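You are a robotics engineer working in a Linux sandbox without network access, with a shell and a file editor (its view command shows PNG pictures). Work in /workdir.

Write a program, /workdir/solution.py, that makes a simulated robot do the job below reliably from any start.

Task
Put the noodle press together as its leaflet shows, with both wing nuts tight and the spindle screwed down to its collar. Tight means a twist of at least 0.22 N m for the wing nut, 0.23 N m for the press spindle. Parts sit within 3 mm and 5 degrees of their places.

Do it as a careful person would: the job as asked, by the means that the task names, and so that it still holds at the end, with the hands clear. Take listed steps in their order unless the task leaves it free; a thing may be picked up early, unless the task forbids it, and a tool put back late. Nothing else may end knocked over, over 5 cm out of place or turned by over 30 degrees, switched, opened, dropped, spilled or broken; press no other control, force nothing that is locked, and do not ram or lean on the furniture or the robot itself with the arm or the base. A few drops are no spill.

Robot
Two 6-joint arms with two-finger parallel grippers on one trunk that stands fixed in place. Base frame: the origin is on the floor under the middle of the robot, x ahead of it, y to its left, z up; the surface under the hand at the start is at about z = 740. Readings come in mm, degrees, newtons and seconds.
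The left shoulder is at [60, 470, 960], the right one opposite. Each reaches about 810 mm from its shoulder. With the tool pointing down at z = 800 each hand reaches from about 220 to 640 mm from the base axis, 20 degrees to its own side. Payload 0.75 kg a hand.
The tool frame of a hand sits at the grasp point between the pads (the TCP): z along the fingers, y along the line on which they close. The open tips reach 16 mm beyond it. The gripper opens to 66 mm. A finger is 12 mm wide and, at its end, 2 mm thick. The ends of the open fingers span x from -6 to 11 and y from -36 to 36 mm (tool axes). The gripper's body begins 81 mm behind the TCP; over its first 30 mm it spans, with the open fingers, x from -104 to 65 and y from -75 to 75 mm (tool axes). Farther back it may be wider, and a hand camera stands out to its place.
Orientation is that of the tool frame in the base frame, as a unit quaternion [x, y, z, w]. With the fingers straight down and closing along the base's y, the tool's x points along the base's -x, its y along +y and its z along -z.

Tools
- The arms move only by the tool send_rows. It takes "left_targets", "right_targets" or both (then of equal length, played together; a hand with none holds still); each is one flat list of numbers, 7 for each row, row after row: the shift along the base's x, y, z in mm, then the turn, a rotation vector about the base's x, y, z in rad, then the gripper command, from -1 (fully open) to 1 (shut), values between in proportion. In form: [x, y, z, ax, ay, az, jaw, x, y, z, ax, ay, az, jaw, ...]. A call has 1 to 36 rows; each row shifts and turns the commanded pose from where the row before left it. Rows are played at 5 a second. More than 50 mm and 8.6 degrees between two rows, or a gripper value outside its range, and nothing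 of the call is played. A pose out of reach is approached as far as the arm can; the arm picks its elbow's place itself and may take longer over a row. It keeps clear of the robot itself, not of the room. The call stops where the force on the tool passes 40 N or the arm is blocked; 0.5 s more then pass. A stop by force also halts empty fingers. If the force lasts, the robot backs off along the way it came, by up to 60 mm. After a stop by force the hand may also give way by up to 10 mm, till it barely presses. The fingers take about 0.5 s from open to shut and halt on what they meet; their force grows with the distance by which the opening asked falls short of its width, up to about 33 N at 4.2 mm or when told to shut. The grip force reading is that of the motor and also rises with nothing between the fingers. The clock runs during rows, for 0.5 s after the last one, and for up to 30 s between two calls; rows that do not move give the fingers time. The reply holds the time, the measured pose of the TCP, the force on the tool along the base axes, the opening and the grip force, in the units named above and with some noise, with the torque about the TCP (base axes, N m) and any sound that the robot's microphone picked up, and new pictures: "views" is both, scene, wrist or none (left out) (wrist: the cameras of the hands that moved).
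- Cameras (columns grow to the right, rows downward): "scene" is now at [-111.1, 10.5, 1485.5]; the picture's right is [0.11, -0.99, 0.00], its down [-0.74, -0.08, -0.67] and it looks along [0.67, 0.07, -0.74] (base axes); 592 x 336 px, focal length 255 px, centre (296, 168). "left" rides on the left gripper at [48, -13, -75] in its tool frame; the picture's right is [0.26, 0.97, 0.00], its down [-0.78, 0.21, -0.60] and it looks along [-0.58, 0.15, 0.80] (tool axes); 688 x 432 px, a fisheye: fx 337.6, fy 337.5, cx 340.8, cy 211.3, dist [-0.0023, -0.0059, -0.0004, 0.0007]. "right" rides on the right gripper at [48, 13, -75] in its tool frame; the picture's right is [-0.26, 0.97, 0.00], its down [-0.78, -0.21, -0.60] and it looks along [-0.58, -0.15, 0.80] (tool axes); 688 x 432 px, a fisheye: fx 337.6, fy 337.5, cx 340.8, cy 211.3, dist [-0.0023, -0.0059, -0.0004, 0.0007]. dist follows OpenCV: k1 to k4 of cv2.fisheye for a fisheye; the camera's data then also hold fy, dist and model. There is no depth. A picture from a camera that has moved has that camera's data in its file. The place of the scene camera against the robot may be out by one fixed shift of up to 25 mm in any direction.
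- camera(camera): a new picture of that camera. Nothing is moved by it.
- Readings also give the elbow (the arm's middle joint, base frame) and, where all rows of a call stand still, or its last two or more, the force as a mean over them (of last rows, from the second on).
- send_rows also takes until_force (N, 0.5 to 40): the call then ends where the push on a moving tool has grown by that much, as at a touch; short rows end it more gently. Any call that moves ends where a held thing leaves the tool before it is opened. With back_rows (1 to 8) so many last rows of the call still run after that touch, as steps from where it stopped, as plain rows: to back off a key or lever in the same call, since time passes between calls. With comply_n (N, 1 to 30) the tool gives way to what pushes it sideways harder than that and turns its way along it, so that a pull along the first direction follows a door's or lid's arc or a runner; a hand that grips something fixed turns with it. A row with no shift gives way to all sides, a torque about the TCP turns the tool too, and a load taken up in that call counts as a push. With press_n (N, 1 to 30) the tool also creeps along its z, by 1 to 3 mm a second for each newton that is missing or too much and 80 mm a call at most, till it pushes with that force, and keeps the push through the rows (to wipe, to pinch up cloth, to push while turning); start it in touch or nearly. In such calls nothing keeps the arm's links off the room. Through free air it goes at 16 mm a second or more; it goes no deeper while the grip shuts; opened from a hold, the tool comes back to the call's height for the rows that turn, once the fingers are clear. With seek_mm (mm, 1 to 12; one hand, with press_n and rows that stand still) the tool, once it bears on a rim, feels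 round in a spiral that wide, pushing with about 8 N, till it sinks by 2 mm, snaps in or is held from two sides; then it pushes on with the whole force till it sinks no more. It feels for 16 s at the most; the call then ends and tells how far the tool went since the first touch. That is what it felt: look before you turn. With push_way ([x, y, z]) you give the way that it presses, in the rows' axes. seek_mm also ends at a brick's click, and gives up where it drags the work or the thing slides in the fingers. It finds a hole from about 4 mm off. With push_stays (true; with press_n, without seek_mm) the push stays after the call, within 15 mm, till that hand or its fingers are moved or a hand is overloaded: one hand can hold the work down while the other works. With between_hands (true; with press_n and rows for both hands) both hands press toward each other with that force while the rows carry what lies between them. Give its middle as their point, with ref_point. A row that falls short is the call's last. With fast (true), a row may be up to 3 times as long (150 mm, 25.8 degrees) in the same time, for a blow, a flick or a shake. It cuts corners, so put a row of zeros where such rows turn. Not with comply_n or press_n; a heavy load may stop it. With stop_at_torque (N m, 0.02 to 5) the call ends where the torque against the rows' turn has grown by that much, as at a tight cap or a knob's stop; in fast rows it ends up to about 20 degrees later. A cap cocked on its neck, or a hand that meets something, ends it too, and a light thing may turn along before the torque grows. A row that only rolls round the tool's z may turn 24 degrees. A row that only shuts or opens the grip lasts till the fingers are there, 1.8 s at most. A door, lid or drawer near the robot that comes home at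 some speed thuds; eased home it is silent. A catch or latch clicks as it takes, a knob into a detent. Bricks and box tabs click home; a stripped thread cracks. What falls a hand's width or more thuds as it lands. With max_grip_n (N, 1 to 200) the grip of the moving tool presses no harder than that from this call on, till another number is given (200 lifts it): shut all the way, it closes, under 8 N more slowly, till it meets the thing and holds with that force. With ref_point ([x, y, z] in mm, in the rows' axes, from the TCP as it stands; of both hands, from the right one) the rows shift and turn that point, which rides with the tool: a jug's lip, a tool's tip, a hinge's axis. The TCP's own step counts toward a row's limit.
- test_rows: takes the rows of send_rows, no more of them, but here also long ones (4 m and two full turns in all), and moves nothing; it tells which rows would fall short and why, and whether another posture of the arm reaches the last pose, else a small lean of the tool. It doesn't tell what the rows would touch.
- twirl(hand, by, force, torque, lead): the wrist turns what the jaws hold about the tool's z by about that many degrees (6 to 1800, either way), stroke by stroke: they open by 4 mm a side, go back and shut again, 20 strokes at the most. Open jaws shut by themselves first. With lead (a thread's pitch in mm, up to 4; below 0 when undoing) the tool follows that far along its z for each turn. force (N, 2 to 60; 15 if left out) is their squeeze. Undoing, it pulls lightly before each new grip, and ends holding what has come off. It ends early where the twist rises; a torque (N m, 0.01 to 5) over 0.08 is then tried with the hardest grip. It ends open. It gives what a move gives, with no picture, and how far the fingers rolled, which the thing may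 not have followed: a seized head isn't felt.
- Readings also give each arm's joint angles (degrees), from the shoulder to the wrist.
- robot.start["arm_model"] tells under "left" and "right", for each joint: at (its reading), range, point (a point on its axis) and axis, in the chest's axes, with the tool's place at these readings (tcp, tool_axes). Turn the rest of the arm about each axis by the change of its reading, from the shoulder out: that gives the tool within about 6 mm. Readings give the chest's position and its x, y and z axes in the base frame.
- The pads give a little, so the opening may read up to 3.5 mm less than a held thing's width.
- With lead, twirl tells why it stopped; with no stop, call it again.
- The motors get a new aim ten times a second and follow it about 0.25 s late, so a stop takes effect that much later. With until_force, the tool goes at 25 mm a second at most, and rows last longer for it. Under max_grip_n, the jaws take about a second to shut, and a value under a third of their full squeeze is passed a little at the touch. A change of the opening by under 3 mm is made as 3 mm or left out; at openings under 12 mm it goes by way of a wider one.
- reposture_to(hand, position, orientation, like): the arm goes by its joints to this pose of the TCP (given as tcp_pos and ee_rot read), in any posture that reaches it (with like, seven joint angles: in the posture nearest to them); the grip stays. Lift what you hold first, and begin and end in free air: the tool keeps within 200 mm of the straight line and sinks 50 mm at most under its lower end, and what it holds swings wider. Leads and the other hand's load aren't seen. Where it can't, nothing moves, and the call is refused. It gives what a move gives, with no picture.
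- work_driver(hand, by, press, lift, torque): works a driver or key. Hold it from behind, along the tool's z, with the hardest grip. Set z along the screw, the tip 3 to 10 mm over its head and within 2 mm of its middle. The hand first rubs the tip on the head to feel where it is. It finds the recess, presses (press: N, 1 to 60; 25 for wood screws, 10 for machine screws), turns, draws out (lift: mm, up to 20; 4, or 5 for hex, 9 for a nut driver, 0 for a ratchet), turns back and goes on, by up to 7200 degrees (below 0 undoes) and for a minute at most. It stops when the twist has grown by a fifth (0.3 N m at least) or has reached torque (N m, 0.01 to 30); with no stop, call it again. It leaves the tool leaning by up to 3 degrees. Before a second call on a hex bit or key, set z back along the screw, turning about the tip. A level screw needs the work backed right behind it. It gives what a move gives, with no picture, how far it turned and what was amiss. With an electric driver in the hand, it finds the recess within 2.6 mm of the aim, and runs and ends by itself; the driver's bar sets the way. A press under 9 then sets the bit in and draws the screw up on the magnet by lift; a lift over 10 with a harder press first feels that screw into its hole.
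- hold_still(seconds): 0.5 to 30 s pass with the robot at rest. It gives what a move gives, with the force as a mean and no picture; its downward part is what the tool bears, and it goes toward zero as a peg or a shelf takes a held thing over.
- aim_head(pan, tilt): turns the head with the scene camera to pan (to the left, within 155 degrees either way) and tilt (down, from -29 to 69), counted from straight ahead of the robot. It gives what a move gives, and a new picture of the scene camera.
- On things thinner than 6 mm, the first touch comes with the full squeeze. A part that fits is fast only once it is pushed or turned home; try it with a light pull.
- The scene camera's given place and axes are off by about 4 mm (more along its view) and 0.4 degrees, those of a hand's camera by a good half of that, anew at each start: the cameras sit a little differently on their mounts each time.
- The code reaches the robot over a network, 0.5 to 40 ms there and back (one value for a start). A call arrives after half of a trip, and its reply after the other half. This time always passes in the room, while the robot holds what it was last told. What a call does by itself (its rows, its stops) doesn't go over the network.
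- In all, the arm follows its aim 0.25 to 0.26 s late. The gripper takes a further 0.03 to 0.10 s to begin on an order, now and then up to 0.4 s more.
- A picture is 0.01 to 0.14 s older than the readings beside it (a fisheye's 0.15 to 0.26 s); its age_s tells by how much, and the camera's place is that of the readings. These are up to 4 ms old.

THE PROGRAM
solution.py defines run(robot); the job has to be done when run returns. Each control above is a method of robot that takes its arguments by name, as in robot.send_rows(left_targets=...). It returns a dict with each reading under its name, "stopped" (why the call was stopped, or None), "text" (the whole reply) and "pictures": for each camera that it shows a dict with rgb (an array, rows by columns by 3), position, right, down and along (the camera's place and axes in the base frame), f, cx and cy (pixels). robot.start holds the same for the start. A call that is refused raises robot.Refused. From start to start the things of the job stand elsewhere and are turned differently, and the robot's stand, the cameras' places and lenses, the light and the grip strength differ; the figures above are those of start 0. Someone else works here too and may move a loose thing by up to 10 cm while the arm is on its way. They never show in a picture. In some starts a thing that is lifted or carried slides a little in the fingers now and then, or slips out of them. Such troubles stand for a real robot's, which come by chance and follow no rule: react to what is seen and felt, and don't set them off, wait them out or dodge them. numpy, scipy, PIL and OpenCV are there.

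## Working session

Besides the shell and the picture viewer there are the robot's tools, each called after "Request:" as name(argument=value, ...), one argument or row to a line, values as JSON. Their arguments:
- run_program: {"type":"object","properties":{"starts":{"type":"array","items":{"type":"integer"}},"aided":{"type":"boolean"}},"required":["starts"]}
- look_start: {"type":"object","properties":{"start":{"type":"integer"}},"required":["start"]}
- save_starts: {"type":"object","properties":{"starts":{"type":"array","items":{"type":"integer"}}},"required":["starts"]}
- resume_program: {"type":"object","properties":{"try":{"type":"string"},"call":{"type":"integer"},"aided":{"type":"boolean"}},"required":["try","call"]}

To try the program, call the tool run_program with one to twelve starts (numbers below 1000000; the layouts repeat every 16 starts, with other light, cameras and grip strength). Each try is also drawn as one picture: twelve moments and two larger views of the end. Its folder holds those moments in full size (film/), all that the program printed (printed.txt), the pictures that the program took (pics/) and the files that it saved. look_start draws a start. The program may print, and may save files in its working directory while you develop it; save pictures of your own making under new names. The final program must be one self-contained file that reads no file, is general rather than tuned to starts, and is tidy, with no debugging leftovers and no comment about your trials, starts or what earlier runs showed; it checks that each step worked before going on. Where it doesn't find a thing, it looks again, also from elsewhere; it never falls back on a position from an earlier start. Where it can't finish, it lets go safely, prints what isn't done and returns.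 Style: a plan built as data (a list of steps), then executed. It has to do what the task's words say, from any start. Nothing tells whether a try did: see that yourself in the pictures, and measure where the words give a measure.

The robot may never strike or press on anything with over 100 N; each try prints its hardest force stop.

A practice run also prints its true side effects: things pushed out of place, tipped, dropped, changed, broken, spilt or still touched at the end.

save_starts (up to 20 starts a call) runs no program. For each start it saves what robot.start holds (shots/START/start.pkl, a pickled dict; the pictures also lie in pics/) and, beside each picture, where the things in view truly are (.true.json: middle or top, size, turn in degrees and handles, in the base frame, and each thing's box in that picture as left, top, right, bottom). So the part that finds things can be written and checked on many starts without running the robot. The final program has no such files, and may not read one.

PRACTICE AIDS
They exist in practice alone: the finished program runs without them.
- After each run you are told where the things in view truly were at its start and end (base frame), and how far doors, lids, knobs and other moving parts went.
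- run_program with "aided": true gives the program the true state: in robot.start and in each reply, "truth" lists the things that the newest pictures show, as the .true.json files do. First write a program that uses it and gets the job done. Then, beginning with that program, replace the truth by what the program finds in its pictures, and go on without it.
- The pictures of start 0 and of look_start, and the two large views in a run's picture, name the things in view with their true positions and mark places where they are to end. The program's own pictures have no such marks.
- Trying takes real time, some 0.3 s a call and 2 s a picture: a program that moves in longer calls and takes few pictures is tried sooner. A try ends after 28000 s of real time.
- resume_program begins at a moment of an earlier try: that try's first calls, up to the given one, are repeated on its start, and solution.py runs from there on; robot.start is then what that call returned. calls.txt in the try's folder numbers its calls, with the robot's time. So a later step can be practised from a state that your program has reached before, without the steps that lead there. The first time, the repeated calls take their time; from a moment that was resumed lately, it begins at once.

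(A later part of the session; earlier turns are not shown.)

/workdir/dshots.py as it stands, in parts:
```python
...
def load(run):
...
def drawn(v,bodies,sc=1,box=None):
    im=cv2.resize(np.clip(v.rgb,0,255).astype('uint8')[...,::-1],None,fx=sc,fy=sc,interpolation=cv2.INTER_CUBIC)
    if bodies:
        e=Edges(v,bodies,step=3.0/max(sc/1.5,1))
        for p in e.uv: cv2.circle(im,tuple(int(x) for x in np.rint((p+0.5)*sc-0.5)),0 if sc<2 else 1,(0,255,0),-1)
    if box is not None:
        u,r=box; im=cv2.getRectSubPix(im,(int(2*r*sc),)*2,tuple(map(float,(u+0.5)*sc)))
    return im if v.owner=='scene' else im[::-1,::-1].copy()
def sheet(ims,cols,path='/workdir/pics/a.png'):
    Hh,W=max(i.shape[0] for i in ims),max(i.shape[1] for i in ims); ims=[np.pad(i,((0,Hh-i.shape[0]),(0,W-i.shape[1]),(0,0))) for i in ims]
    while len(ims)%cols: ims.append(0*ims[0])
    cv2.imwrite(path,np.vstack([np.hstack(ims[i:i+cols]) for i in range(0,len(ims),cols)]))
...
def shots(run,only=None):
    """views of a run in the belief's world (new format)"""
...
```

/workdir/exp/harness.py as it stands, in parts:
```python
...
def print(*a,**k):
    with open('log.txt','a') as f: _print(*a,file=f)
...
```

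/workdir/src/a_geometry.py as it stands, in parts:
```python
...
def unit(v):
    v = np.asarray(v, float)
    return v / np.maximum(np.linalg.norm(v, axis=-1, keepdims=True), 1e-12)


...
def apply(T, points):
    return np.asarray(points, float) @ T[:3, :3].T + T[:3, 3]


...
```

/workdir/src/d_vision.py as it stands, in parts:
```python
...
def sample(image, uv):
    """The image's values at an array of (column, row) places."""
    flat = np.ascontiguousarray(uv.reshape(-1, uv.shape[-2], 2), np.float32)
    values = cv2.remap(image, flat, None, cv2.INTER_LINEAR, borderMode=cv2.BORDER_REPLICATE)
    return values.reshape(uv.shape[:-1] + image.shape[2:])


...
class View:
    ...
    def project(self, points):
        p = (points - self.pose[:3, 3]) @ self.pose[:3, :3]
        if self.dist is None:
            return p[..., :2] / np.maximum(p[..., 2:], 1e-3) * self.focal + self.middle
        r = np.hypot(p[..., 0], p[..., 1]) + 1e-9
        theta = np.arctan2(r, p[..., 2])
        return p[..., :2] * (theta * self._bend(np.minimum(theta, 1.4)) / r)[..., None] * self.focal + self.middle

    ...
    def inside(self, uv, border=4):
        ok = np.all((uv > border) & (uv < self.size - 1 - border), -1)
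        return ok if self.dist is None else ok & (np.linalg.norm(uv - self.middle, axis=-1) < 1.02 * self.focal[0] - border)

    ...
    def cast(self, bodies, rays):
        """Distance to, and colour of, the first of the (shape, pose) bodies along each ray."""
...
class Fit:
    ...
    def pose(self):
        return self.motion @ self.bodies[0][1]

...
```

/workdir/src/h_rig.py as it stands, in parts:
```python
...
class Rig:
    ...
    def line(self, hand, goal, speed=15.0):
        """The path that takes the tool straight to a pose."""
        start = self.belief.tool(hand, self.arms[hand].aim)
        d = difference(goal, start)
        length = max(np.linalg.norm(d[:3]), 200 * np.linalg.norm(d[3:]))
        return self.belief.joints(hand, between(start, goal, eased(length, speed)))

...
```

```bash
cd /workdir && cat dshots.py; grep -n "STEP 3" -A60 runs/041_start53/log.txt | grep -v "settle" | cut -c1-200 | head -70
```

```text
import pickle,glob,time
exec(''.join(open(f).read() for f in sorted(glob.glob('/workdir/src/*.py'))))
np.set_printoptions(precision=1,suppress=True,linewidth=200)
H=open('/workdir/exp/harness.py').read(); exec(H[H.index('NAMES='):H.index('DEV=')])
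def load(run):
    out=[]
    for s in pickle.load(open('/workdir/runs/%s/shots.pkl'%run,'rb')):
        v=View(s['picture']); v.pose=s['pose']; v.owner=s['owner']; v.tag=s['tag']; v.truth=s['truth']; v.blockers=[]
        for h,((fore,tool),w) in s['arms'].items():
            upper=pose(shoulder(h),align(Z,fore[:3,3]-shoulder(h)))
            v.blockers+=[(sh,T,2.5) for sh,T in hand_bodies(tool,w)+[(LINK,fore),(LINK,upper)] if h!=v.owner or sh in FINGERS.values()]
        out.append(v)
    return out
def drawn(v,bodies,sc=1,box=None):
    im=cv2.resize(np.clip(v.rgb,0,255).astype('uint8')[...,::-1],None,fx=sc,fy=sc,interpolation=cv2.INTER_CUBIC)
    if bodies:
        e=Edges(v,bodies,step=3.0/max(sc/1.5,1))
        for p in e.uv: cv2.circle(im,tuple(int(x) for x in np.rint((p+0.5)*sc-0.5)),0 if sc<2 else 1,(0,255,0),-1)
    if box is not None:
        u,r=box; im=cv2.getRectSubPix(im,(int(2*r*sc),)*2,tuple(map(float,(u+0.5)*sc)))
    return im if v.owner=='scene' else im[::-1,::-1].copy()
def sheet(ims,cols,path='/workdir/pics/a.png'):
    Hh,W=max(i.shape[0] for i in ims),max(i.shape[1] for i in ims); ims=[np.pad(i,((0,Hh-i.shape[0]),(0,W-i.shape[1]),(0,0))) for i in ims]
    while len(ims)%cols: ims.append(0*ims[0])
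    cv2.imwrite(path,np.vstack([np.hstack(ims[i:i+cols]) for i in range(0,len(ims),cols)]))
def truths(V):
    tt={}; nuts=[]
    for v in V:
        tt.update({k:x for k,x in truth_things(v.truth).items() if not k.startswith('nut')})
        for t in v.truth:
            if t['name']=='wing nut':
                nuts=[n for n in nuts if np.linalg.norm(np.array(t['centre'])-n['centre'])>15]+[t]
    B=tt['base'][1]
    def floor(p):
        q=np.abs(apply(inv(B),p)); return np.where((q[:,0]<170)&(q[:,1]<370),752.,np.where((q[:,0]<230)&(q[:,1]<480),740.,np.nan))
    return tt,nuts,B,floor
import json
def run_views(run):
    """(call, view with the read pose, reply) for each picture of a run"""
    L=pickle.load(open('/workdir/runs/%s/log.pkl'%run,'rb')); files=[f for f in sorted(glob.glob('/workdir/runs/%s/pics/*.png'%run)) if '/000_' not in f]; metas=[json.load(open(f[:-3]+'json')) for f in files]; out=[]
    for n,nm,a,r in L:
        for h,p in r.get('pictures',{}).items():
            k=min(range(len(files)),key=lambda k:np.abs(np.array(metas[k]['position'])-p['position']).sum())
            v=View(dict(p,rgb=cv2.imread(files[k])[...,::-1])); v.owner=h; v.truth=r.get('truth',[])
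            v.blockers=[(sh,T,4) for sh,T in hand_bodies(pose(r[h+'_tcp_pos'],Rotation.from_quat(r[h+'_ee_rot']).as_matrix()),r[h+'_gripper_width'])[1:]] if h!='scene' else []
            out.append((n,v,r))
    return out
def shots(run,only=None):
    """views of a run in the belief's world (new format)"""
    files=[f for f in sorted(glob.glob('/workdir/runs/%s/pics/*.png'%run)) if '/000_' not in f]; metas=[json.load(open(f[:-3]+'json')) for f in files]; out={}
    for s in pickle.load(open('/workdir/runs/%s/shots.pkl'%run,'rb')):
        if only and s['n'] not in only: continue
        p=s['picture']; k=min(range(len(files)),key=lambda k:np.abs(np.array(metas[k]['position'])-p['position']).sum()+50*np.abs(np.array(metas[k]['along'])-p['along']).sum()+0.001*abs(int(files[k].split('/')[-1][:3] if files[k].split('/')[-1][3]=='_' else files[k].split('/')[-1][:4])-s['n']))
        v=View(dict(p,rgb=cv2.imread(files[k])[...,::-1])); v.pose=s['pose']; v.owner=s['owner']; v.truth=s['truth']; v.blockers=[]; v.things=s['things']; v.world=s['world']; v.file=files[k]; v.n=s['n']
        for h,((fore,tool),w) in s['arms'].items():
            upper=pose(shoulder(h),align(Z,fore[:3,3]-shoulder(h)))
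            v.blockers+=[(sh,T,2.5) for sh,T in hand_bodies(tool,w)+[(LINK,fore),(LINK,upper)] if h!=v.owner or sh in FINGERS.values()]
        out[s['n']]=v
    return out
def crop(v,p,r=60,size=240,bodies=()):
    im=drawn(v,bodies,2,(v.project(np.array(p,float)),r)); im=cv2.resize(im,(size,size),interpolation=cv2.INTER_CUBIC); cv2.putText(im,str(v.n),(3,14),0,0.5,(0,255,0),1); return im
49:=== STEP 3 slide the cradle plate down the rods
50- #25 look left | base 0.76/229 z1.1 | board 0.80/66 z0.9
51- #28 look left | base 0.72/318 z1.1 | board 0.82/53 z1.0
52-    lay cradle at[293 139 759] t0 err[ 0.7 -0.9  0. ] y-90 t0 dz1.2 
53-    examine cradle True 
54-    plan_carry PLAN cradle r 2.0 fall20 pt[28  0 12] w7 take 20/-90 put 20/-90 
55- #32 look right | base 0.00/0 z0.0 NO | board 0.54/12 z0.9 NO | cradle 0.89/363 z1.2 at[292 139 759] t0 err[ 0.2 -0.8 -0.2] y-90 t0
56- #34 look right | base 0.00/0 z0.0 NO | board 0.51/10 z0.3 NO | cradle 0.81/327 z1.3 at[292 139 759] t0 err[ 0.3 -0.6 -0.2] y-90 t0
58- #40 look right | base 0.00/0 z0.0 NO | board 0.48/10 z1.0 NO | cradle 0.73/412 z1.3 at[293 140 759] t1 err[ 0.6  0.1 -0.1] y-90 t0
60- #46 look right | base 0.00/0 z0.0 NO | board 0.35/5 z0.6 NO | cradle 0.78/341 z0.9 at[292 139 759] t0 err[ 0.3 -1.  -0.2] y-90 t0
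62-    take width 6.1 grip off [-2.4  0.   0.7] [ 0.  -1.3  0. ] 
63- #55 ['heard: thud']
64-    DROP cradle 22 34 [ 432.  -62. 1059.]
65- [3 #55 dropped]
66-CHECKPOINT d03 call 55 clock 184.7
67-Setback at 'slide the cradle plate down the rods': dropped.
68- #58 look right | base 0.67/264 z0.5 | board 0.72/48 z0.7
69- #60 look right | base 0.51/197 z0.6 | board 0.67/37 z0.5
70- #62 look right | base 0.58/268 z0.6 | board 0.81/48 z1.1
71- #64 look scene | base 0.65/92 z0.3 | board 0.71/74 z0.6
72-    hunt cradle 20/0.37[215 155 769] -49/0.23[ 331 -129  781] (10s)
73- #66 look left | base 0.63/180 z0.9 | board 0.81/78 z1.1
74- #68 look left | base 0.55/189 z0.8 | board 0.66/52 z0.3
75-    hunt cradle 91/0.45[195 136 763] -83/0.21[260 172 753] 
76-    lay cradle at[204 136 765] t75 err[-197.2  168.2  -14.4] y-99 t0 dz0.0 
77-    examine cradle True 
78-    plan_carry PLAN cradle l 5.7 VIA[284   9 752] pt[28  0 12] w7 take 62/0 put 0/-180 
79- #71 look left | base 0.00/0 z0.0 NO | board 0.49/5 z0.3 NO | cradle 0.24/78 z2.5 NO at[204 136 765] t75 err[-197.2  168.2  -14.4] y-99 t0
80- #73 look left | base 0.00/0 z0.0 NO | board 0.40/3 z0.4 NO | cradle 0.18/61 z0.8 NO at[204 136 765] t75 err[-197.2  168.2  -14.4] y-99 t0
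81- [3 #73 the cradle is not where it was]
82-Setback at 'slide the cradle plate down the rods': the cradle is not where it was.
83- #77 look right | base 0.68/268 z0.5 | board 0.72/49 z0.6
84- #80 look left | base 0.64/160 z0.8 | board 0.80/73 z1.0
85- #82 look left | base 0.63/221 z0.6 | board 0.62/44 z0.3
86-    hunt cradle 166/0.50[193 169 781] 33/0.34[234 114 788] 
87-    lay cradle at[202 169 782] t84 err[-198.7  201.4    3.1] y-99 t0 dz0.0 
88-    examine cradle True 
89-    plan_carry PLAN cradle l 5.7 VIA[284   9 752] pt[-28   0  10] w7 take 71/0 put 0/-180 
90- #84 look left | base 0.00/0 z0.0 NO | board 0.56/7 z0.3 NO | cradle 0.18/80 z3.7 NO at[202 169 782] t84 err[-198.7  201.4    3.1] y-99 t0
91- #86 look left | base 0.00/0 z0.0 NO | board 0.54/6 z0.4 NO | cradle 0.25/105 z4.2 NO at[202 169 782] t84 err[-198.7  201.4    3.1] y-99 t0
92- [3 #86 the cradle is not where it was]
93-Setback at 'slide the cradle plate down the rods': the cradle is not where it was.
94- #90 look right | base 0.68/265 z0.5 | board 0.69/48 z0.5
95- #93 look left | base 0.61/104 z0.5 | board 0.77/63 z0.6
96- #95 look left | base 0.60/197 z0.5 | board 0.67/50 z0.3
97-    hunt cradle 207/0.67[177 278 770] 20/0.33[220 198 764] 
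98-    lay cradle at[186 279 771] t89 err[-214.8  310.6   -8.4] y-99 t0 dz0.0 
99-    examine cradle True 
100-    plan_carry PLAN cradle l 7.3 VIA[284 -11 752] pt[28  0 12] w7 take 75/4 put 5/-90 
101- #98 look left | base 0.00/0 z0.0 NO | board 0.00/0 z0.0 NO | cradle 0.18/58 z3.7 NO at[186 279 771] t89 err[-214.8  310.6   -8.4] y-99 t0
102- #100 look left | base 0.00/0 z0.0 NO | board 0.00/0 z0.6 NO | cradle 0.25/74 z3.5 NO at[186 279 771] t89 err[-214.8  310.6   -8.4] y-99 t0
103- [3 #100 the cradle is not where it was]
104-Setback at 'slide the cradle plate down the rods': the cradle is not where it was.
105-=== END 3 False 260 s
106-FAILED 3
107-real 601 s, cpu 133, calls 102, 306 MB
```

```bash
cd /workdir && cat src/d_vision.py
```

```text
# -------------------------------------------------------------------- vision
def ramp(x, low, high):
    return np.clip((x - low) / (high - low), 0, 1)


def sample(image, uv):
    """The image's values at an array of (column, row) places."""
    flat = np.ascontiguousarray(uv.reshape(-1, uv.shape[-2], 2), np.float32)
    values = cv2.remap(image, flat, None, cv2.INTER_LINEAR, borderMode=cv2.BORDER_REPLICATE)
    return values.reshape(uv.shape[:-1] + image.shape[2:])


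def edge_field(rgb):
    """Edge strength (0 to 1) times the cosine and sine of twice the edge's angle."""
    gx, gy = (cv2.Sobel(rgb, cv2.CV_32F, *order, scale=1 / 8) for order in ((1, 0), (0, 1)))
    xx, yy, xy = (gx * gx).mean(2), (gy * gy).mean(2), (gx * gy).mean(2)
    field = cv2.GaussianBlur(np.dstack([xx - yy, 2 * xy]), (0, 0), 0.8)
    return field / (cv2.GaussianBlur(xx + yy, (0, 0), 0.8)[..., None] + 25)


class View:
    """A picture, its lens, and the pose of its camera."""

    def __init__(self, picture):
        self.rgb = cv2.GaussianBlur(np.asarray(picture["rgb"], np.float32), (0, 0), 0.6)
        self.size = np.array(self.rgb.shape[1::-1])
        self.focal = np.array([picture["f"], picture.get("fy", picture["f"])], float)
        self.middle = np.array([picture["cx"], picture["cy"]], float)
        self.dist = picture["dist"] if picture.get("model") == "fisheye" else None
        axes = np.array([picture["right"], picture["down"], picture["along"]]).T
        self.pose = pose(picture["position"], Rotation.from_matrix(axes).as_matrix())
        self.blockers = []  # (shape, pose, margin) of robot parts in the picture
        self._cache = {}

    def _bend(self, theta):
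        t = theta * theta
        return 1 + t * (self.dist[0] + t * (self.dist[1] + t * (self.dist[2] + t * self.dist[3])))

    def project(self, points):
        p = (points - self.pose[:3, 3]) @ self.pose[:3, :3]
        if self.dist is None:
            return p[..., :2] / np.maximum(p[..., 2:], 1e-3) * self.focal + self.middle
        r = np.hypot(p[..., 0], p[..., 1]) + 1e-9
        theta = np.arctan2(r, p[..., 2])
        return p[..., :2] * (theta * self._bend(np.minimum(theta, 1.4)) / r)[..., None] * self.focal + self.middle

    def rays(self, uv):
        xy = (uv - self.middle) / self.focal
        if self.dist is None:
            return unit(np.c_[xy, np.ones(len(xy))]) @ self.pose[:3, :3].T
        theta = bent = np.linalg.norm(xy, axis=1)
        for _ in range(3):
            theta = bent / self._bend(theta)
        return np.c_[unit(xy) * np.sin(theta)[:, None], np.cos(theta)] @ self.pose[:3, :3].T

    def inside(self, uv, border=4):
        ok = np.all((uv > border) & (uv < self.size - 1 - border), -1)
        return ok if self.dist is None else ok & (np.linalg.norm(uv - self.middle, axis=-1) < 1.02 * self.focal[0] - border)

    def likeness(self):
        """For each pixel and each colour of the kit, how well they agree (0 to 1)."""
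        if "likeness" not in self._cache:
            coarse = self.rgb[::4, ::4].reshape(-1, 3)
            level = coarse.mean(1)
            plain = coarse[(level > 60) & (level < 225) & (np.ptp(coarse, axis=1) < 0.4 * level)]
            cast = np.median(plain / plain.mean(1, keepdims=True), 0) if len(plain) > 200 else np.ones(3)
            bright = max(np.percentile(level, 60), 120)
            r, g, b = cv2.split(cv2.GaussianBlur(self.rgb, (0, 0), 0.7) / cast.astype(np.float32))
            level = np.maximum(r, g) + 20
            red = ramp((r - np.maximum(g, b)) / level, 0.15, 0.3) * ramp((g - b) / (np.abs(r - b) + 1), 0.45, 0.3)
            yellow = ramp((np.minimum(r, g) - b) / level, 0.12, 0.25) * (1 - red)
            grey = 1 - np.maximum(red, yellow)
            black = ramp(np.maximum(r, g) / bright, 0.92, 0.55)
            white = grey * ramp(np.minimum(r, b), 70, 150)
            self._cache["likeness"] = np.dstack([np.ones_like(r), grey, red, yellow, black, white]).astype(np.float32)
        return self._cache["likeness"]

    def patches(self, colour, blur):
        """How much of a colour there is round each pixel."""
        if (colour, blur) not in self._cache:
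            self._cache[colour, blur] = cv2.GaussianBlur(self.likeness()[..., colour], (0, 0), blur)
        return self._cache[colour, blur]

    def fields(self, blur):
        """Blurred maps for the coarse search: edge direction, and the slopes of redness and yellowness."""
        if blur not in self._cache:
            if "edges" not in self._cache:
                self._cache["edges"] = edge_field(self.rgb)
            edges = cv2.GaussianBlur(self._cache["edges"], (0, 0), blur) * np.float32(0.7 * np.hypot(blur, 1.5))
            edges /= np.maximum(np.linalg.norm(edges, axis=2, keepdims=True), 1)
            maps = [edges]
            for colour in (RED, YELLOW):
                soft = cv2.GaussianBlur(self.likeness()[..., colour], (0, 0), blur) * np.float32(2.5 * blur / 8)
                maps.append(np.dstack([cv2.Sobel(soft, cv2.CV_32F, 1, 0), cv2.Sobel(soft, cv2.CV_32F, 0, 1)]))
            self._cache[blur] = maps
        return self._cache[blur]

    def cast(self, bodies, rays):
        """Distance to, and colour of, the first of the (shape, pose) bodies along each ray."""
        depth, colour = np.full(len(rays), np.inf), np.zeros(len(rays), int)
        for shape, T, *margin in bodies:
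            t, c = shape.cast(apply(inv(T), self.pose[:3, 3]), rays @ T[:3, :3], *margin)
            colour, depth = np.where(t < depth, c, colour), np.minimum(t, depth)
        return depth, colour


class Edges:
    """The edges of some bodies that a view should show."""

    def __init__(self, view, bodies, others=(), step=3.0):
        self.view = view
        eye = view.pose[:3, 3]
        rows = []
        for shape, T in bodies:
            s = shape.edges_from(apply(inv(T), eye))
            rows.append(np.c_[apply(T, s[:, :3]), s[:, 3:6] @ T[:3, :3].T, s[:, [6, 14]]])
        s = np.vstack(rows)
        uv = view.project(s[:, :3])
        along = (view.project(s[:, :3] + 0.1 * s[:, 3:6]) - uv) * 10
        pixels = np.minimum(np.linalg.norm(along, axis=1) * s[:, 6], step) * view.inside(uv)
        keep = np.flatnonzero(np.diff(np.floor(np.cumsum(pixels) / step + 1e-6), prepend=0) > 0)
        s, uv, normal = s[keep], uv[keep], unit(along[keep])[:, ::-1] * (1, -1)
        solid = [*bodies, *others]
        depth = np.linalg.norm(s[:, :3] - eye, axis=1)
        seen = view.cast(solid + view.blockers, unit(s[:, :3] - eye))[0] > depth - 0.3
        s, self.uv, self.normal = s[seen], uv[seen], normal[seen]
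        self.points, self.weight = s[:, :3], s[:, 7]
        beside = np.vstack([self.uv - 2 * self.normal, self.uv + 2 * self.normal])
        self.sides = view.cast(solid, view.rays(beside))[1].reshape(2, -1)

    def __len__(self):
        return len(self.points)

    def motion(self, frame):
        """Pixels that each sample moves for a small twist of the bodies in that frame (n x 2 x 6)."""
        axes = frame[:3, :3].T
        moves = [np.broadcast_to(a, self.points.shape) for a in axes]
        moves += [np.cross(a, self.points - frame[:3, 3]) for a in axes]
        steps = np.array([0.01] * 3 + [1e-4] * 3)[:, None, None]
        return ((self.view.project(self.points + np.array(moves) * steps) - self.uv) / steps).transpose(1, 2, 0)

    def coarse_scores(self, shifts, blur):
        """How well the edges match for each of many sets of pixel shifts (m x n x 2)."""
        edges, *slopes = self.view.fields(blur)
        uv = self.uv + shifts
        nx, ny = self.normal.T
        score = np.sum(sample(edges, uv) * np.c_[nx * nx - ny * ny, 2 * nx * ny].astype(np.float32), 2) @ self.weight
        for colour, slope in zip((RED, YELLOW), slopes):
            rise = (self.sides[1] == colour) * 1.0 - (self.sides[0] == colour)
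            k = np.flatnonzero(rise)
            if len(k):
                score += 1.5 * np.sum(sample(slope, uv[:, k]) * self.normal[k], 2) @ (rise * self.weight)[k]
        return score

    def match(self, reach):
        """For each sample, the offset along its normal to the likeliest edge, and that edge's quality (0 to 1)."""
        n = int(np.ceil(reach)) + 3
        offsets = np.arange(-n, n + 1)
        line = self.uv[:, None] + offsets[None, :, None] * self.normal[:, None]
        sideways = self.normal[:, None, ::-1] * (1.5, -1.5)
        left, middle, right = (sample(self.view.rgb, line + k * sideways) for k in (-1, 0, 1))
        colours = (left + middle + right) / 3
        across = np.sqrt(np.mean(np.gradient(colours, axis=1) ** 2, 2))
        along = np.sqrt(np.mean((right - left) ** 2, 2)) / 3
        quality = across ** 2 / (across ** 2 + 12 + 3 * along ** 2)
        rows, columns = np.arange(len(self))[:, None], np.arange(len(offsets))
        pixel = np.clip(np.rint(line), 0, self.view.size - 1).astype(int)
        likeness = self.view.likeness()[pixel[..., 1], pixel[..., 0]]
        for side, shift in ((0, -2), (1, 2)):
            there, mine, other = np.clip(columns + shift, 0, 2 * n), self.sides[side][:, None], self.sides[1 - side][:, None]
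            agrees = likeness[rows, there, mine]
            outline = (mine != other) & ((other == RED) | (other == YELLOW))
            quality *= (0.25 + 0.75 * agrees) * (1 - 0.6 * outline * likeness[rows, there, other])
        peak = np.zeros(across.shape, bool)
        peak[:, 1:-1] = (across[:, 1:-1] >= across[:, :-2]) & (across[:, 1:-1] > across[:, 2:])
        best = np.argmax(quality * peak * across ** 0.15 * np.exp(-0.5 * (offsets / reach) ** 2), 1).clip(1, 2 * n - 1)
        rows = rows[:, 0]
        a, b, c = across[rows, best - 1], across[rows, best], across[rows, best + 1]
        offset = offsets[best] + np.clip(0.5 * (a - c) / np.minimum(a - 2 * b + c, -1e-6), -0.5, 0.5)
        return offset, (quality * peak)[rows, best]


class Fit:
    """Bodies, moved together so that their edges lie on those of one or more views.

    The motion is twist(spread @ z) in the given frame, with z standard normal beforehand.
    """
    PIXEL_NOISE = 1.5  # well over a sample's own scatter: neighbours share their errors

    def __init__(self, views, bodies, frame, spread, others=(), z=None):
        self.views, self.bodies, self.frame, self.spread, self.others = views, bodies, frame, spread, others
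        self.z = np.zeros(spread.shape[1]) if z is None else z
        self.information = np.zeros((len(self.z),) * 2)
        self.support = self.expected = 0.0

    @property
    def motion(self):
        return self.frame @ twist(self.spread @ self.z) @ inv(self.frame)

    @property
    def pose(self):
        return self.motion @ self.bodies[0][1]

    @property
    def share(self):
        """The share of the expected edges that were found."""
        return self.support / (self.expected + 5)

    def fill(self):
        """How much of the first body is in sight and has its colour, in the view that shows it best."""
        shape, shares = self.bodies[0][0], []
        points = apply(self.pose, np.random.default_rng(0).uniform(shape.corners.min(0), shape.corners.max(0), (400, 3)))
        for view in self.views:
            uv, rays = view.project(points), unit(points - view.pose[:3, 3])
            depth, colour = view.cast([(shape, self.pose)], rays)
            shown = view.inside(uv) & (depth < view.cast([*self.others, *view.blockers], rays)[0])
            column, row = np.rint(uv[shown]).astype(int).T
            shares.append(view.likeness()[row, column, colour[shown]].sum() / (np.isfinite(depth).sum() + 1))
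        return max(shares)

    def edges(self, step=3.0):
        motion = self.motion
        bodies = [(shape, motion @ T) for shape, T in self.bodies]
        found = [Edges(view, bodies, self.others, step) for view in self.views]
        frame = pose(apply(motion, self.frame[:3, 3]), self.frame[:3, :3])
        return [(e, e.motion(frame) @ self.spread) for e in found if len(e)]

    def refine(self, reaches=(4, 2.5, 1.5)):
        for reach in reaches:
            found = self.edges()
            if not found:
                break
            slope = np.vstack([np.einsum("nk,nkj->nj", e.normal, J) for e, J in found])
            offset, quality = np.hstack([e.match(reach) for e, _ in found])
            weight = np.hstack([e.weight for e, _ in found])
            change = np.zeros(len(self.z))
            for scale in reach * np.array([1, 0.7, 0.5, 0.4, 0.4]):
                miss = offset - slope @ change
                w = weight * quality / (1 + (miss / scale) ** 2) ** 2 / self.PIXEL_NOISE ** 2
                self.information = slope.T @ (w[:, None] * slope)
                change = np.linalg.solve(self.information + np.eye(len(change)), slope.T @ (w * offset) - self.z)
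            self.z = self.z + change
            good = quality * np.exp(-0.5 * (offset - slope @ change) ** 2)
            self.support, self.expected = good @ weight, weight.sum()
        return self

    def search(self, tries=3):
        """Looks over the whole spread, coarse to fine, and refines the best few places."""
        found = self.edges()
        if not found:
            return self
        count = sum(len(e) for e, _ in found)
        found = self.edges(3.0 * max(1, count / 220)) or found
        slope = np.vstack([np.einsum("nk,nkj->nj", e.normal, J) for e, J in found])
        metric = slope.T @ slope / len(slope)
        pixels = np.sqrt(np.trace(metric))
        if pixels < 2:
            return self.refine()
        blurs = [b for b in (8, 4, 2) if b <= max(2, pixels / 2.5)]
        random = np.random.default_rng(0)

        def scores(dz, blur):
            total = sum(e.coarse_scores(np.tensordot(dz, J, (1, 2)), blur) for e, J in found)
            return total / len(slope) - 0.004 * np.sum((self.z + dz) ** 2, 1)

        def distinct(dz, score, apart, most):
            chosen = []
            for _ in range(most):
                chosen.append(dz[np.argmax(score)])
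                gap = dz - chosen[-1]
                score = np.where(np.sum(gap @ metric * gap, 1) < apart ** 2, -np.inf, score)
                if not np.isfinite(score.max()):
                    break
            return chosen

        dz = 1.3 * random.standard_normal((2000, len(self.z)))
        dz[0] = 0
        seeds = distinct(dz, scores(dz, blurs[0]), 1.2 * blurs[0], tries + 3)
        for blur in blurs:
            local = np.linalg.cholesky(np.linalg.inv(np.eye(len(self.z)) + 2 * metric / blur ** 2))
            best = []
            for seed in seeds:
                for width in (1.2, 0.6):
                    dz = seed + width * random.standard_normal((120, len(self.z))) @ local.T
                    score = scores(dz, blur)
                    seed = dz[np.argsort(score)[-8:]].mean(0)
                best.append((seed, score.max()))
            seeds = distinct(np.array([b[0] for b in best]), np.array([b[1] for b in best]), blur, len(best))
        fits = [Fit(self.views, self.bodies, self.frame, self.spread, self.others, self.z + seed).refine()
                for seed in seeds[:tries]]
        return max(fits, key=lambda f: f.support - 0.3 * f.expected - 0.5 * f.z @ f.z)

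    def covariance(self):
        """Of the twist in the frame."""
        return self.spread @ np.linalg.inv(self.information + np.eye(len(self.z))) @ self.spread.T


def spread_of(mm, degrees):
    """A spread with these standard deviations along and about the three axes."""
    sizes = np.r_[np.broadcast_to(mm, 3), np.radians(np.broadcast_to(degrees, 3))]
    return np.diag(sizes)[:, sizes > 0]
```

```bash
cd /workdir && sed -n 1,178p src/b_shapes.py | grep -n "def \|class " ; sed -n '/def distance/,$p' src/b_shapes.py; sed -n 1,32p src/c_kit.py
```

```text
8:def cylinder_span(o, d, centre, radius, z0, z1):
22:def planes_span(o, d, normals, offsets):
30:class Shape:
33:    def __init__(self, spacing=1.0):
39:    def _add(self, points, tangents, length, radius=0, faces=(0,) * 6, weight=1.0):
45:    def line(self, a, b, radius=0, faces=(0,) * 6, margin=0.6, **how):
54:    def ring(self, centre, z, radius, **how):
61:    def _solid(self, kind, data, holes, colour, corners):
69:    def drum(self, radius, z0, z1, colour, centre=(0, 0), bore=None, rings=(True, True), **how):
84:    def box(self, low, high, colour, rounding=0, holes=(), **how):
106:    def hull(self, points, colour):
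111:    def cast(self, o, d, grow=0.0):
131:    def distance(self, points, hollow=False):
146:    def surface(self, reach):
163:    def edges_from(self, eye):
    def distance(self, points, hollow=False):
        """A lower bound of each point's distance to the shape (below 0 inside). Its holes only count if it is taken as hollow."""
        best = np.full(len(points), np.inf)
        for kind, data, holes, _ in self.solids:
            if kind == "drum":
                out = np.hypot(points[:, 0] - data[0][0], points[:, 1] - data[0][1]) - data[1]
                up = np.maximum(data[2] - points[:, 2], points[:, 2] - data[3])
                gap = np.where((out > 0) & (up > 0), np.hypot(out, up), np.maximum(out, up))
            else:
                gap = (points @ data[0].T - data[1]).max(1)
            for centre, radius, bottom, _ in holes if hollow else ():
                gap = np.maximum(gap, np.minimum(radius - np.linalg.norm(points[:, :2] - centre, axis=1), points[:, 2] - bottom))
            best = np.minimum(best, gap)
        return best

    def surface(self, reach):
        """Points on the surface, so that none of it is farther than about reach from one of them."""
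        low, high = self.corners.min(0), self.corners.max(0)
        grid = np.meshgrid(*(np.arange(a - reach, b + reach, reach / 2.5) for a, b in zip(low, high)))
        points = np.stack(grid, -1).reshape(-1, 3)
        points = points[np.abs(self.distance(points) - reach / 4) < reach / 4]
        for _ in range(4):
            gap = self.distance(points)
            points = points - gap[:, None] * unit(np.array([self.distance(points + 0.01 * a) - gap for a in (X, Y, Z)]).T)
        points = np.vstack([self.corners, points[np.argsort(-np.linalg.norm(points - self.centre, axis=1))]])
        tree, covered, chosen = cKDTree(points), np.zeros(len(points), bool), []
        for k, point in enumerate(points):
            if not covered[k] or k < len(self.corners):
                chosen.append(point)
                covered[tree.query_ball_point(point, reach)] = True
        return np.array(chosen)

    def edges_from(self, eye):
        """The edge samples as seen from a point, hidden ones included."""
        s = self.samples
        curved = np.flatnonzero(s[:, 7])
        if not len(curved):
            return s
        s = s.copy()
        c = s[curved]
        to_eye = eye - c[:, :3]
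        to_eye -= np.sum(to_eye * c[:, 3:6], 1, keepdims=True) * c[:, 3:6]
        lean = np.minimum(np.abs(c[:, 7]) / np.linalg.norm(to_eye, axis=1), 1)[:, None]
        normal = lean * unit(to_eye) + np.sign(c[:, 7:8]) * np.sqrt(1 - lean ** 2) * np.cross(c[:, 3:6], unit(to_eye))
        s[curved, :3] += np.abs(c[:, 7:8]) * normal
        keep = np.ones(len(s), bool)
        keep[curved] = (np.sum(normal * c[:, 8:11], 1) >= 0) & (np.sum(normal * c[:, 11:14], 1) >= 0) & (lean[:, 0] < 1)
        return s[keep]


# ------------------------------------------------------------------- the kit
# Each thing's origin is the middle of its underside (the board's: of its top); long things lie along y.
ROD = 70.0  # how far the rods stand from the middle of the base


def base_shape():
    shape = Shape(2.0)
    shape.box((-60, -105, 0), (60, 105, 18.4), RED, 3.3)
    for y in (ROD, -ROD):
        shape.drum(10.8, 24.4, 75, RED, (0, y), rings=(False, True), weight=0.6)
        shape.ring((0, y), 18.4, 15.8, weight=0.6)
        shape.drum(3.8, 75, 210, GREY, (0, y), rings=(False, True))
    return shape


def nut_shape():
    shape = Shape(0.7).drum(9, 0.5, 12.25, YELLOW, bore=(5.1, 0.5, 12.25))
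    outline = np.array([(8.7, 3.6), (19.75, 9.5), (19.75, 22), (12, 22), (8.7, 15)])
    for side in (1, -1):
        faces = [np.c_[side * outline[:, 0], np.full(5, y), outline[:, 1]] for y in (2, -2)]
        shape.hull(np.vstack(faces), YELLOW)
        for face in faces:
            for a, b in zip(face, face[1:]):
                shape.line(a, b)
        for a, b in zip(faces[0][1:4], faces[1][1:4]):
            shape.line(a, b)
    return shape


KIT = {
```

```bash
cd /workdir && cat > t9.py <<'E'
from dshots import *
V=shots('041_start53',[62,66,93,95])
sheet([drawn(v,[]) for v in V.values()],2)
E
python3 t9.py
```

```text
(no output)
```

View /workdir/pics/a.png

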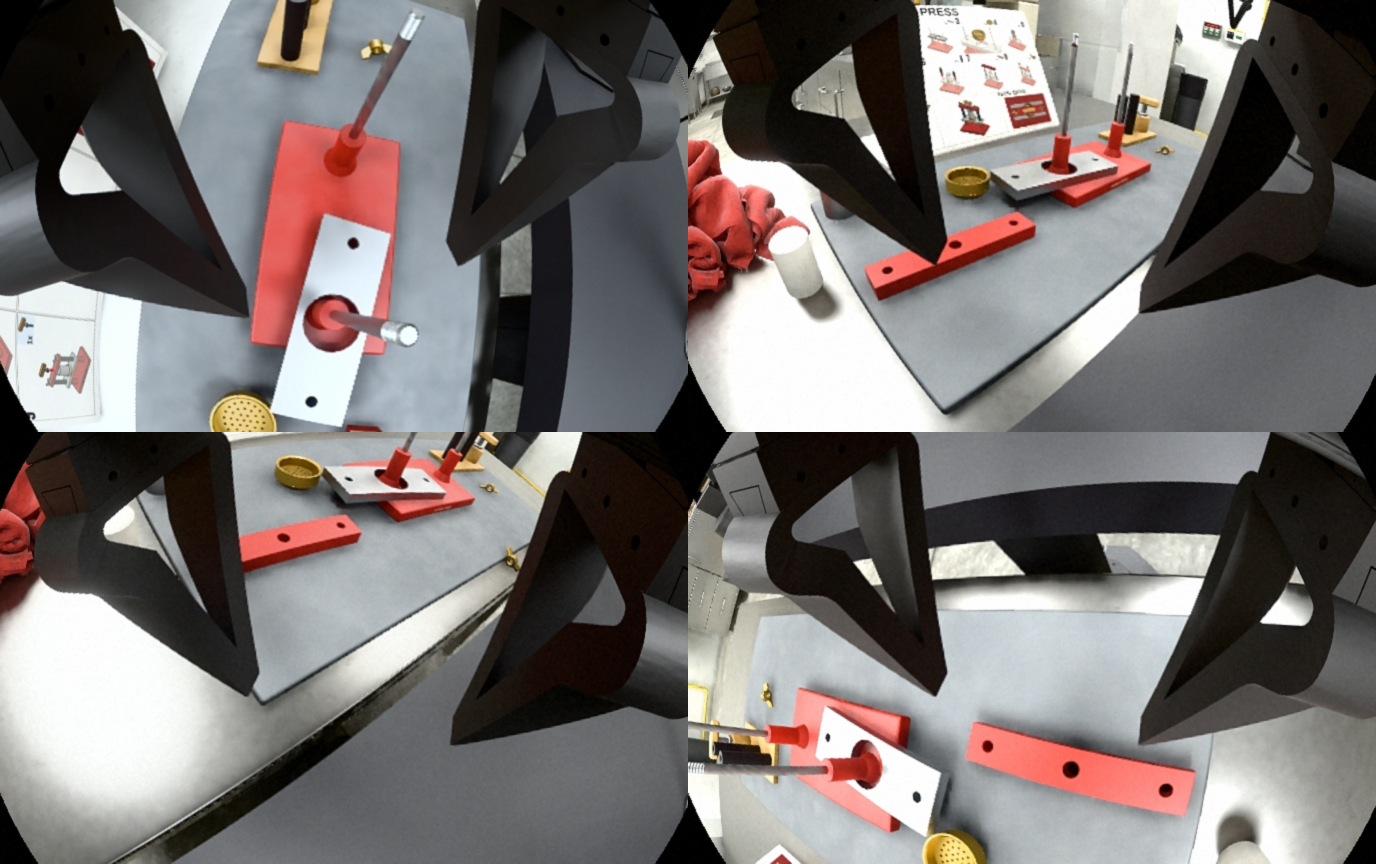

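```bash
cd /workdir && cat > t9.py <<'E'
from dshots import *
ims=[]
for run in ('041_start53','041_start49','041_start62','041_start59'):
    S=pickle.load(open('runs/%s/shots.pkl'%run,'rb')); ns=[s['n'] for s in S if s['n']<24 and s['owner']!='scene']
    V=shots(run,ns); B=V[ns[-1]].things['board']
    xs,ys=np.meshgrid(np.arange(330,-300,-2.),np.arange(800,-800,-2.),indexing='ij'); P=apply(B,np.c_[xs.ravel(),ys.ravel(),-12+0*xs.ravel()])
    out=np.zeros((len(P),3)); best=np.full(len(P),-1.)
    for v in V.values():
        uv=v.project(P); d=unit(P-v.pose[:3,3]); w=-d[:,2]*v.inside(uv)*np.isinf(v.cast(v.blockers,d)[0]); c=sample(v.rgb,uv.reshape(*xs.shape,2)).reshape(-1,3)
        m=(w>best)&(w>0); out[m]=c[m]; best[m]=w[m]
    im=out.reshape(*xs.shape,3).astype('uint8')[...,::-1].copy()
    for x in (-210,185,230): cv2.line(im,(0,(330-x)//2),(60,(330-x)//2),(0,255,0)); cv2.line(im,(390,(330-x)//2),(410,(330-x)//2),(0,255,0))
    for y in (-500,540): cv2.line(im,((800-y)//2,150),((800-y)//2,190),(0,255,0))
    ims.append(im)
sheet(ims,2)
E
python3 t9.py
```

```text
(no output)
```

View /workdir/pics/a.png

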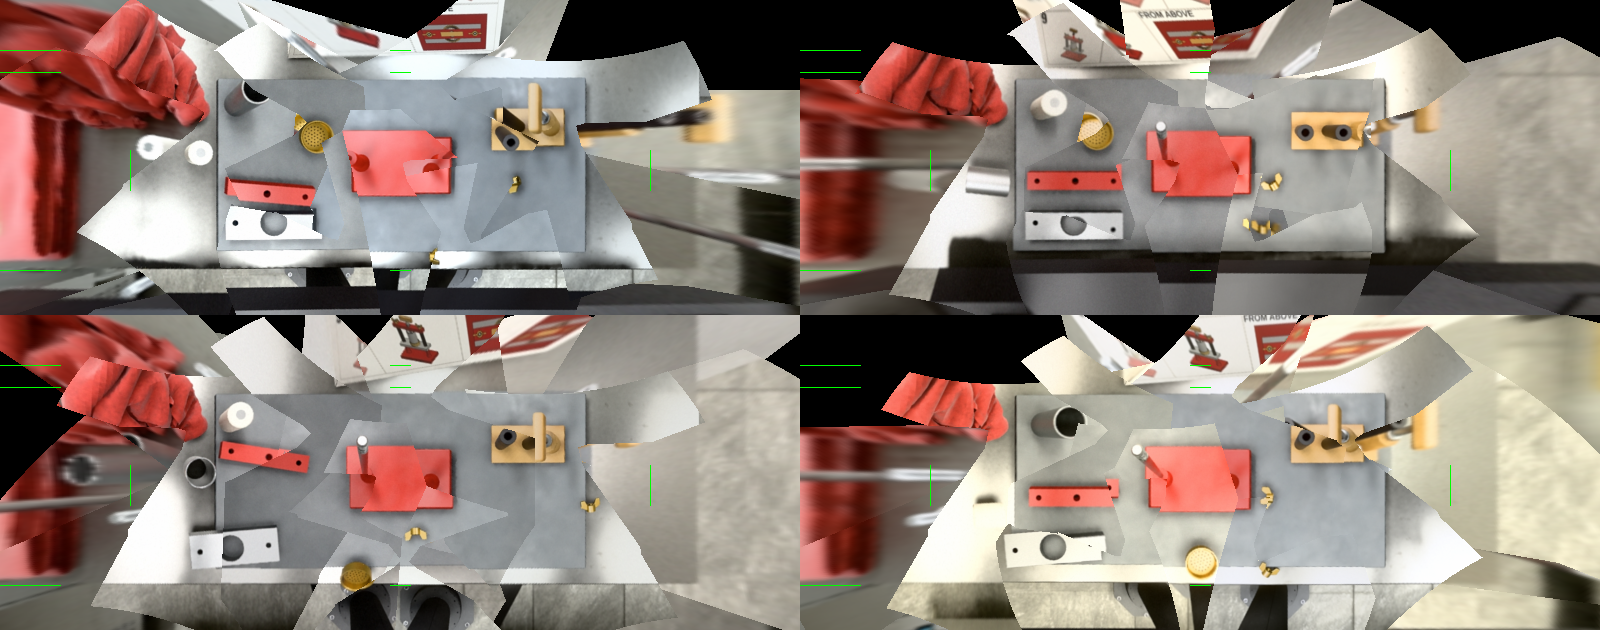

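```bash
cd /workdir && python3 - <<'E'
import json,glob,numpy as np
for s in range(16):
    for f in glob.glob('shots/%d/**/*scene*.true.json'%s,recursive=True):
        T=json.load(open(f)); T=T if isinstance(T,list) else T['things']
        b=[t for t in T if 'board' in t['name']][0]
        for t in T:
            if 'leaf' in t['name']: print(s,(np.array(t['centre'])-b['centre']).round(),t['size'],t['yaw'],t['tilt'],t['foot_top_z'],b['yaw'])
print(sorted({t['name'] for t in T}))
E
for r in 041_start50 041_start57 041_start59; do grep -n "CHECKPOINT d\|FAILED\|^ \[" runs/$r/log.txt | grep -v dropped | cut -c1-100; done
```

```text
1 [296. 104. 127.] [420.0, 193.0, 265.0] -88.0 0 [740.0, 1005.0] -90.0
3 [315. -11. 127.] [420.0, 193.0, 265.0] -91.0 0 [740.0, 1005.0] -90.0
4 [302. -18. 127.] [420.0, 193.0, 265.0] -95.0 0 [740.0, 1005.0] -90.0
8 [300.  16. 127.] [420.0, 193.0, 265.0] -90.0 0 [740.0, 1005.0] -90.0
11 [300. -51. 127.] [420.0, 193.0, 265.0] -86.0 0 [740.0, 1005.0] -90.0
12 [325. -13. 127.] [420.0, 193.0, 265.0] -87.0 0 [740.0, 1005.0] -90.0
15 [323. -30. 127.] [420.0, 193.0, 265.0] -101.0 0 [740.0, 1005.0] -90.0
['cradle plate', 'cross bar', 'drying stand', 'noodle die', 'noodle press board', 'noodle press leaflet', 'piston', 'press barrel', 'press base', 'press spindle', 'spacer sleeve', 'staff t-shirt', 'wing nut']
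62: [3 #38 the cradle is not where it was]
78:CHECKPOINT d03 call 56 clock 202.8
133:CHECKPOINT d04 call 132 clock 432.8
181: [4 #203 the die is nowhere to be seen]
229: [4 #276 the die is nowhere to be seen]
277: [4 #350 the die is nowhere to be seen]
280:FAILED 4
295:CHECKPOINT d07 call 366 clock 1315.7
325: [7 #411 there is no way to take the sleeve left]
332: [7 #418 there is no way to take the sleeve left]
339: [7 #426 there is no way to take the sleeve left]
342:FAILED 7
357:CHECKPOINT d08 call 441 clock 1614.7
62:CHECKPOINT d03 call 39 clock 140.6
119:CHECKPOINT d04 call 126 clock 448.4
172:CHECKPOINT d05 call 202 clock 691.0
216:CHECKPOINT d06 call 263 clock 891.6
264: [6 #334 the piston is nowhere to be seen]
297: [6 #381 there is no way to take the piston]
307: [6 #394 there is no way to take the piston]
310:FAILED 6
325:CHECKPOINT d07 call 408 clock 1438.0
380:CHECKPOINT d08 call 480 clock 1647.2
439:CHECKPOINT d09 call 555 clock 1837.9
457: [9 #581 the bar has slipped out of the fingers]
506:CHECKPOINT d10 call 651 clock 2104.7
559:CHECKPOINT d11 call 738 clock 2346.6
584: [11 #779 the nut right has slipped out of the fingers]
604:CHECKPOINT d12 call 801 clock 2540.4
649: [12 #872 the spindle is nowhere to be seen]
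694: [12 #943 the spindle is nowhere to be seen]
739: [12 #1013 the spindle is nowhere to be seen]
742:FAILED 12
77:CHECKPOINT d03 call 62 clock 235.4
131:CHECKPOINT d04 call 133 clock 449.1
172:CHECKPOINT d05 call 189 clock 621.3
219:CHECKPOINT d06 call 248 clock 789.0
249: [6 #291 there is no way to take the piston]
259: [6 #305 there is no way to take the piston]
269: [6 #319 there is no way to take the piston]
272:FAILED 6
287:CHECKPOINT d07 call 335 clock 1105.2
306: [7 #359 there is no way to take the sleeve left]
314: [7 #367 there is no way to take the sleeve left]
322: [7 #375 there is no way to take the sleeve left]
325:FAILED 7
340:CHECKPOINT d08 call 392 clock 1321.0
```

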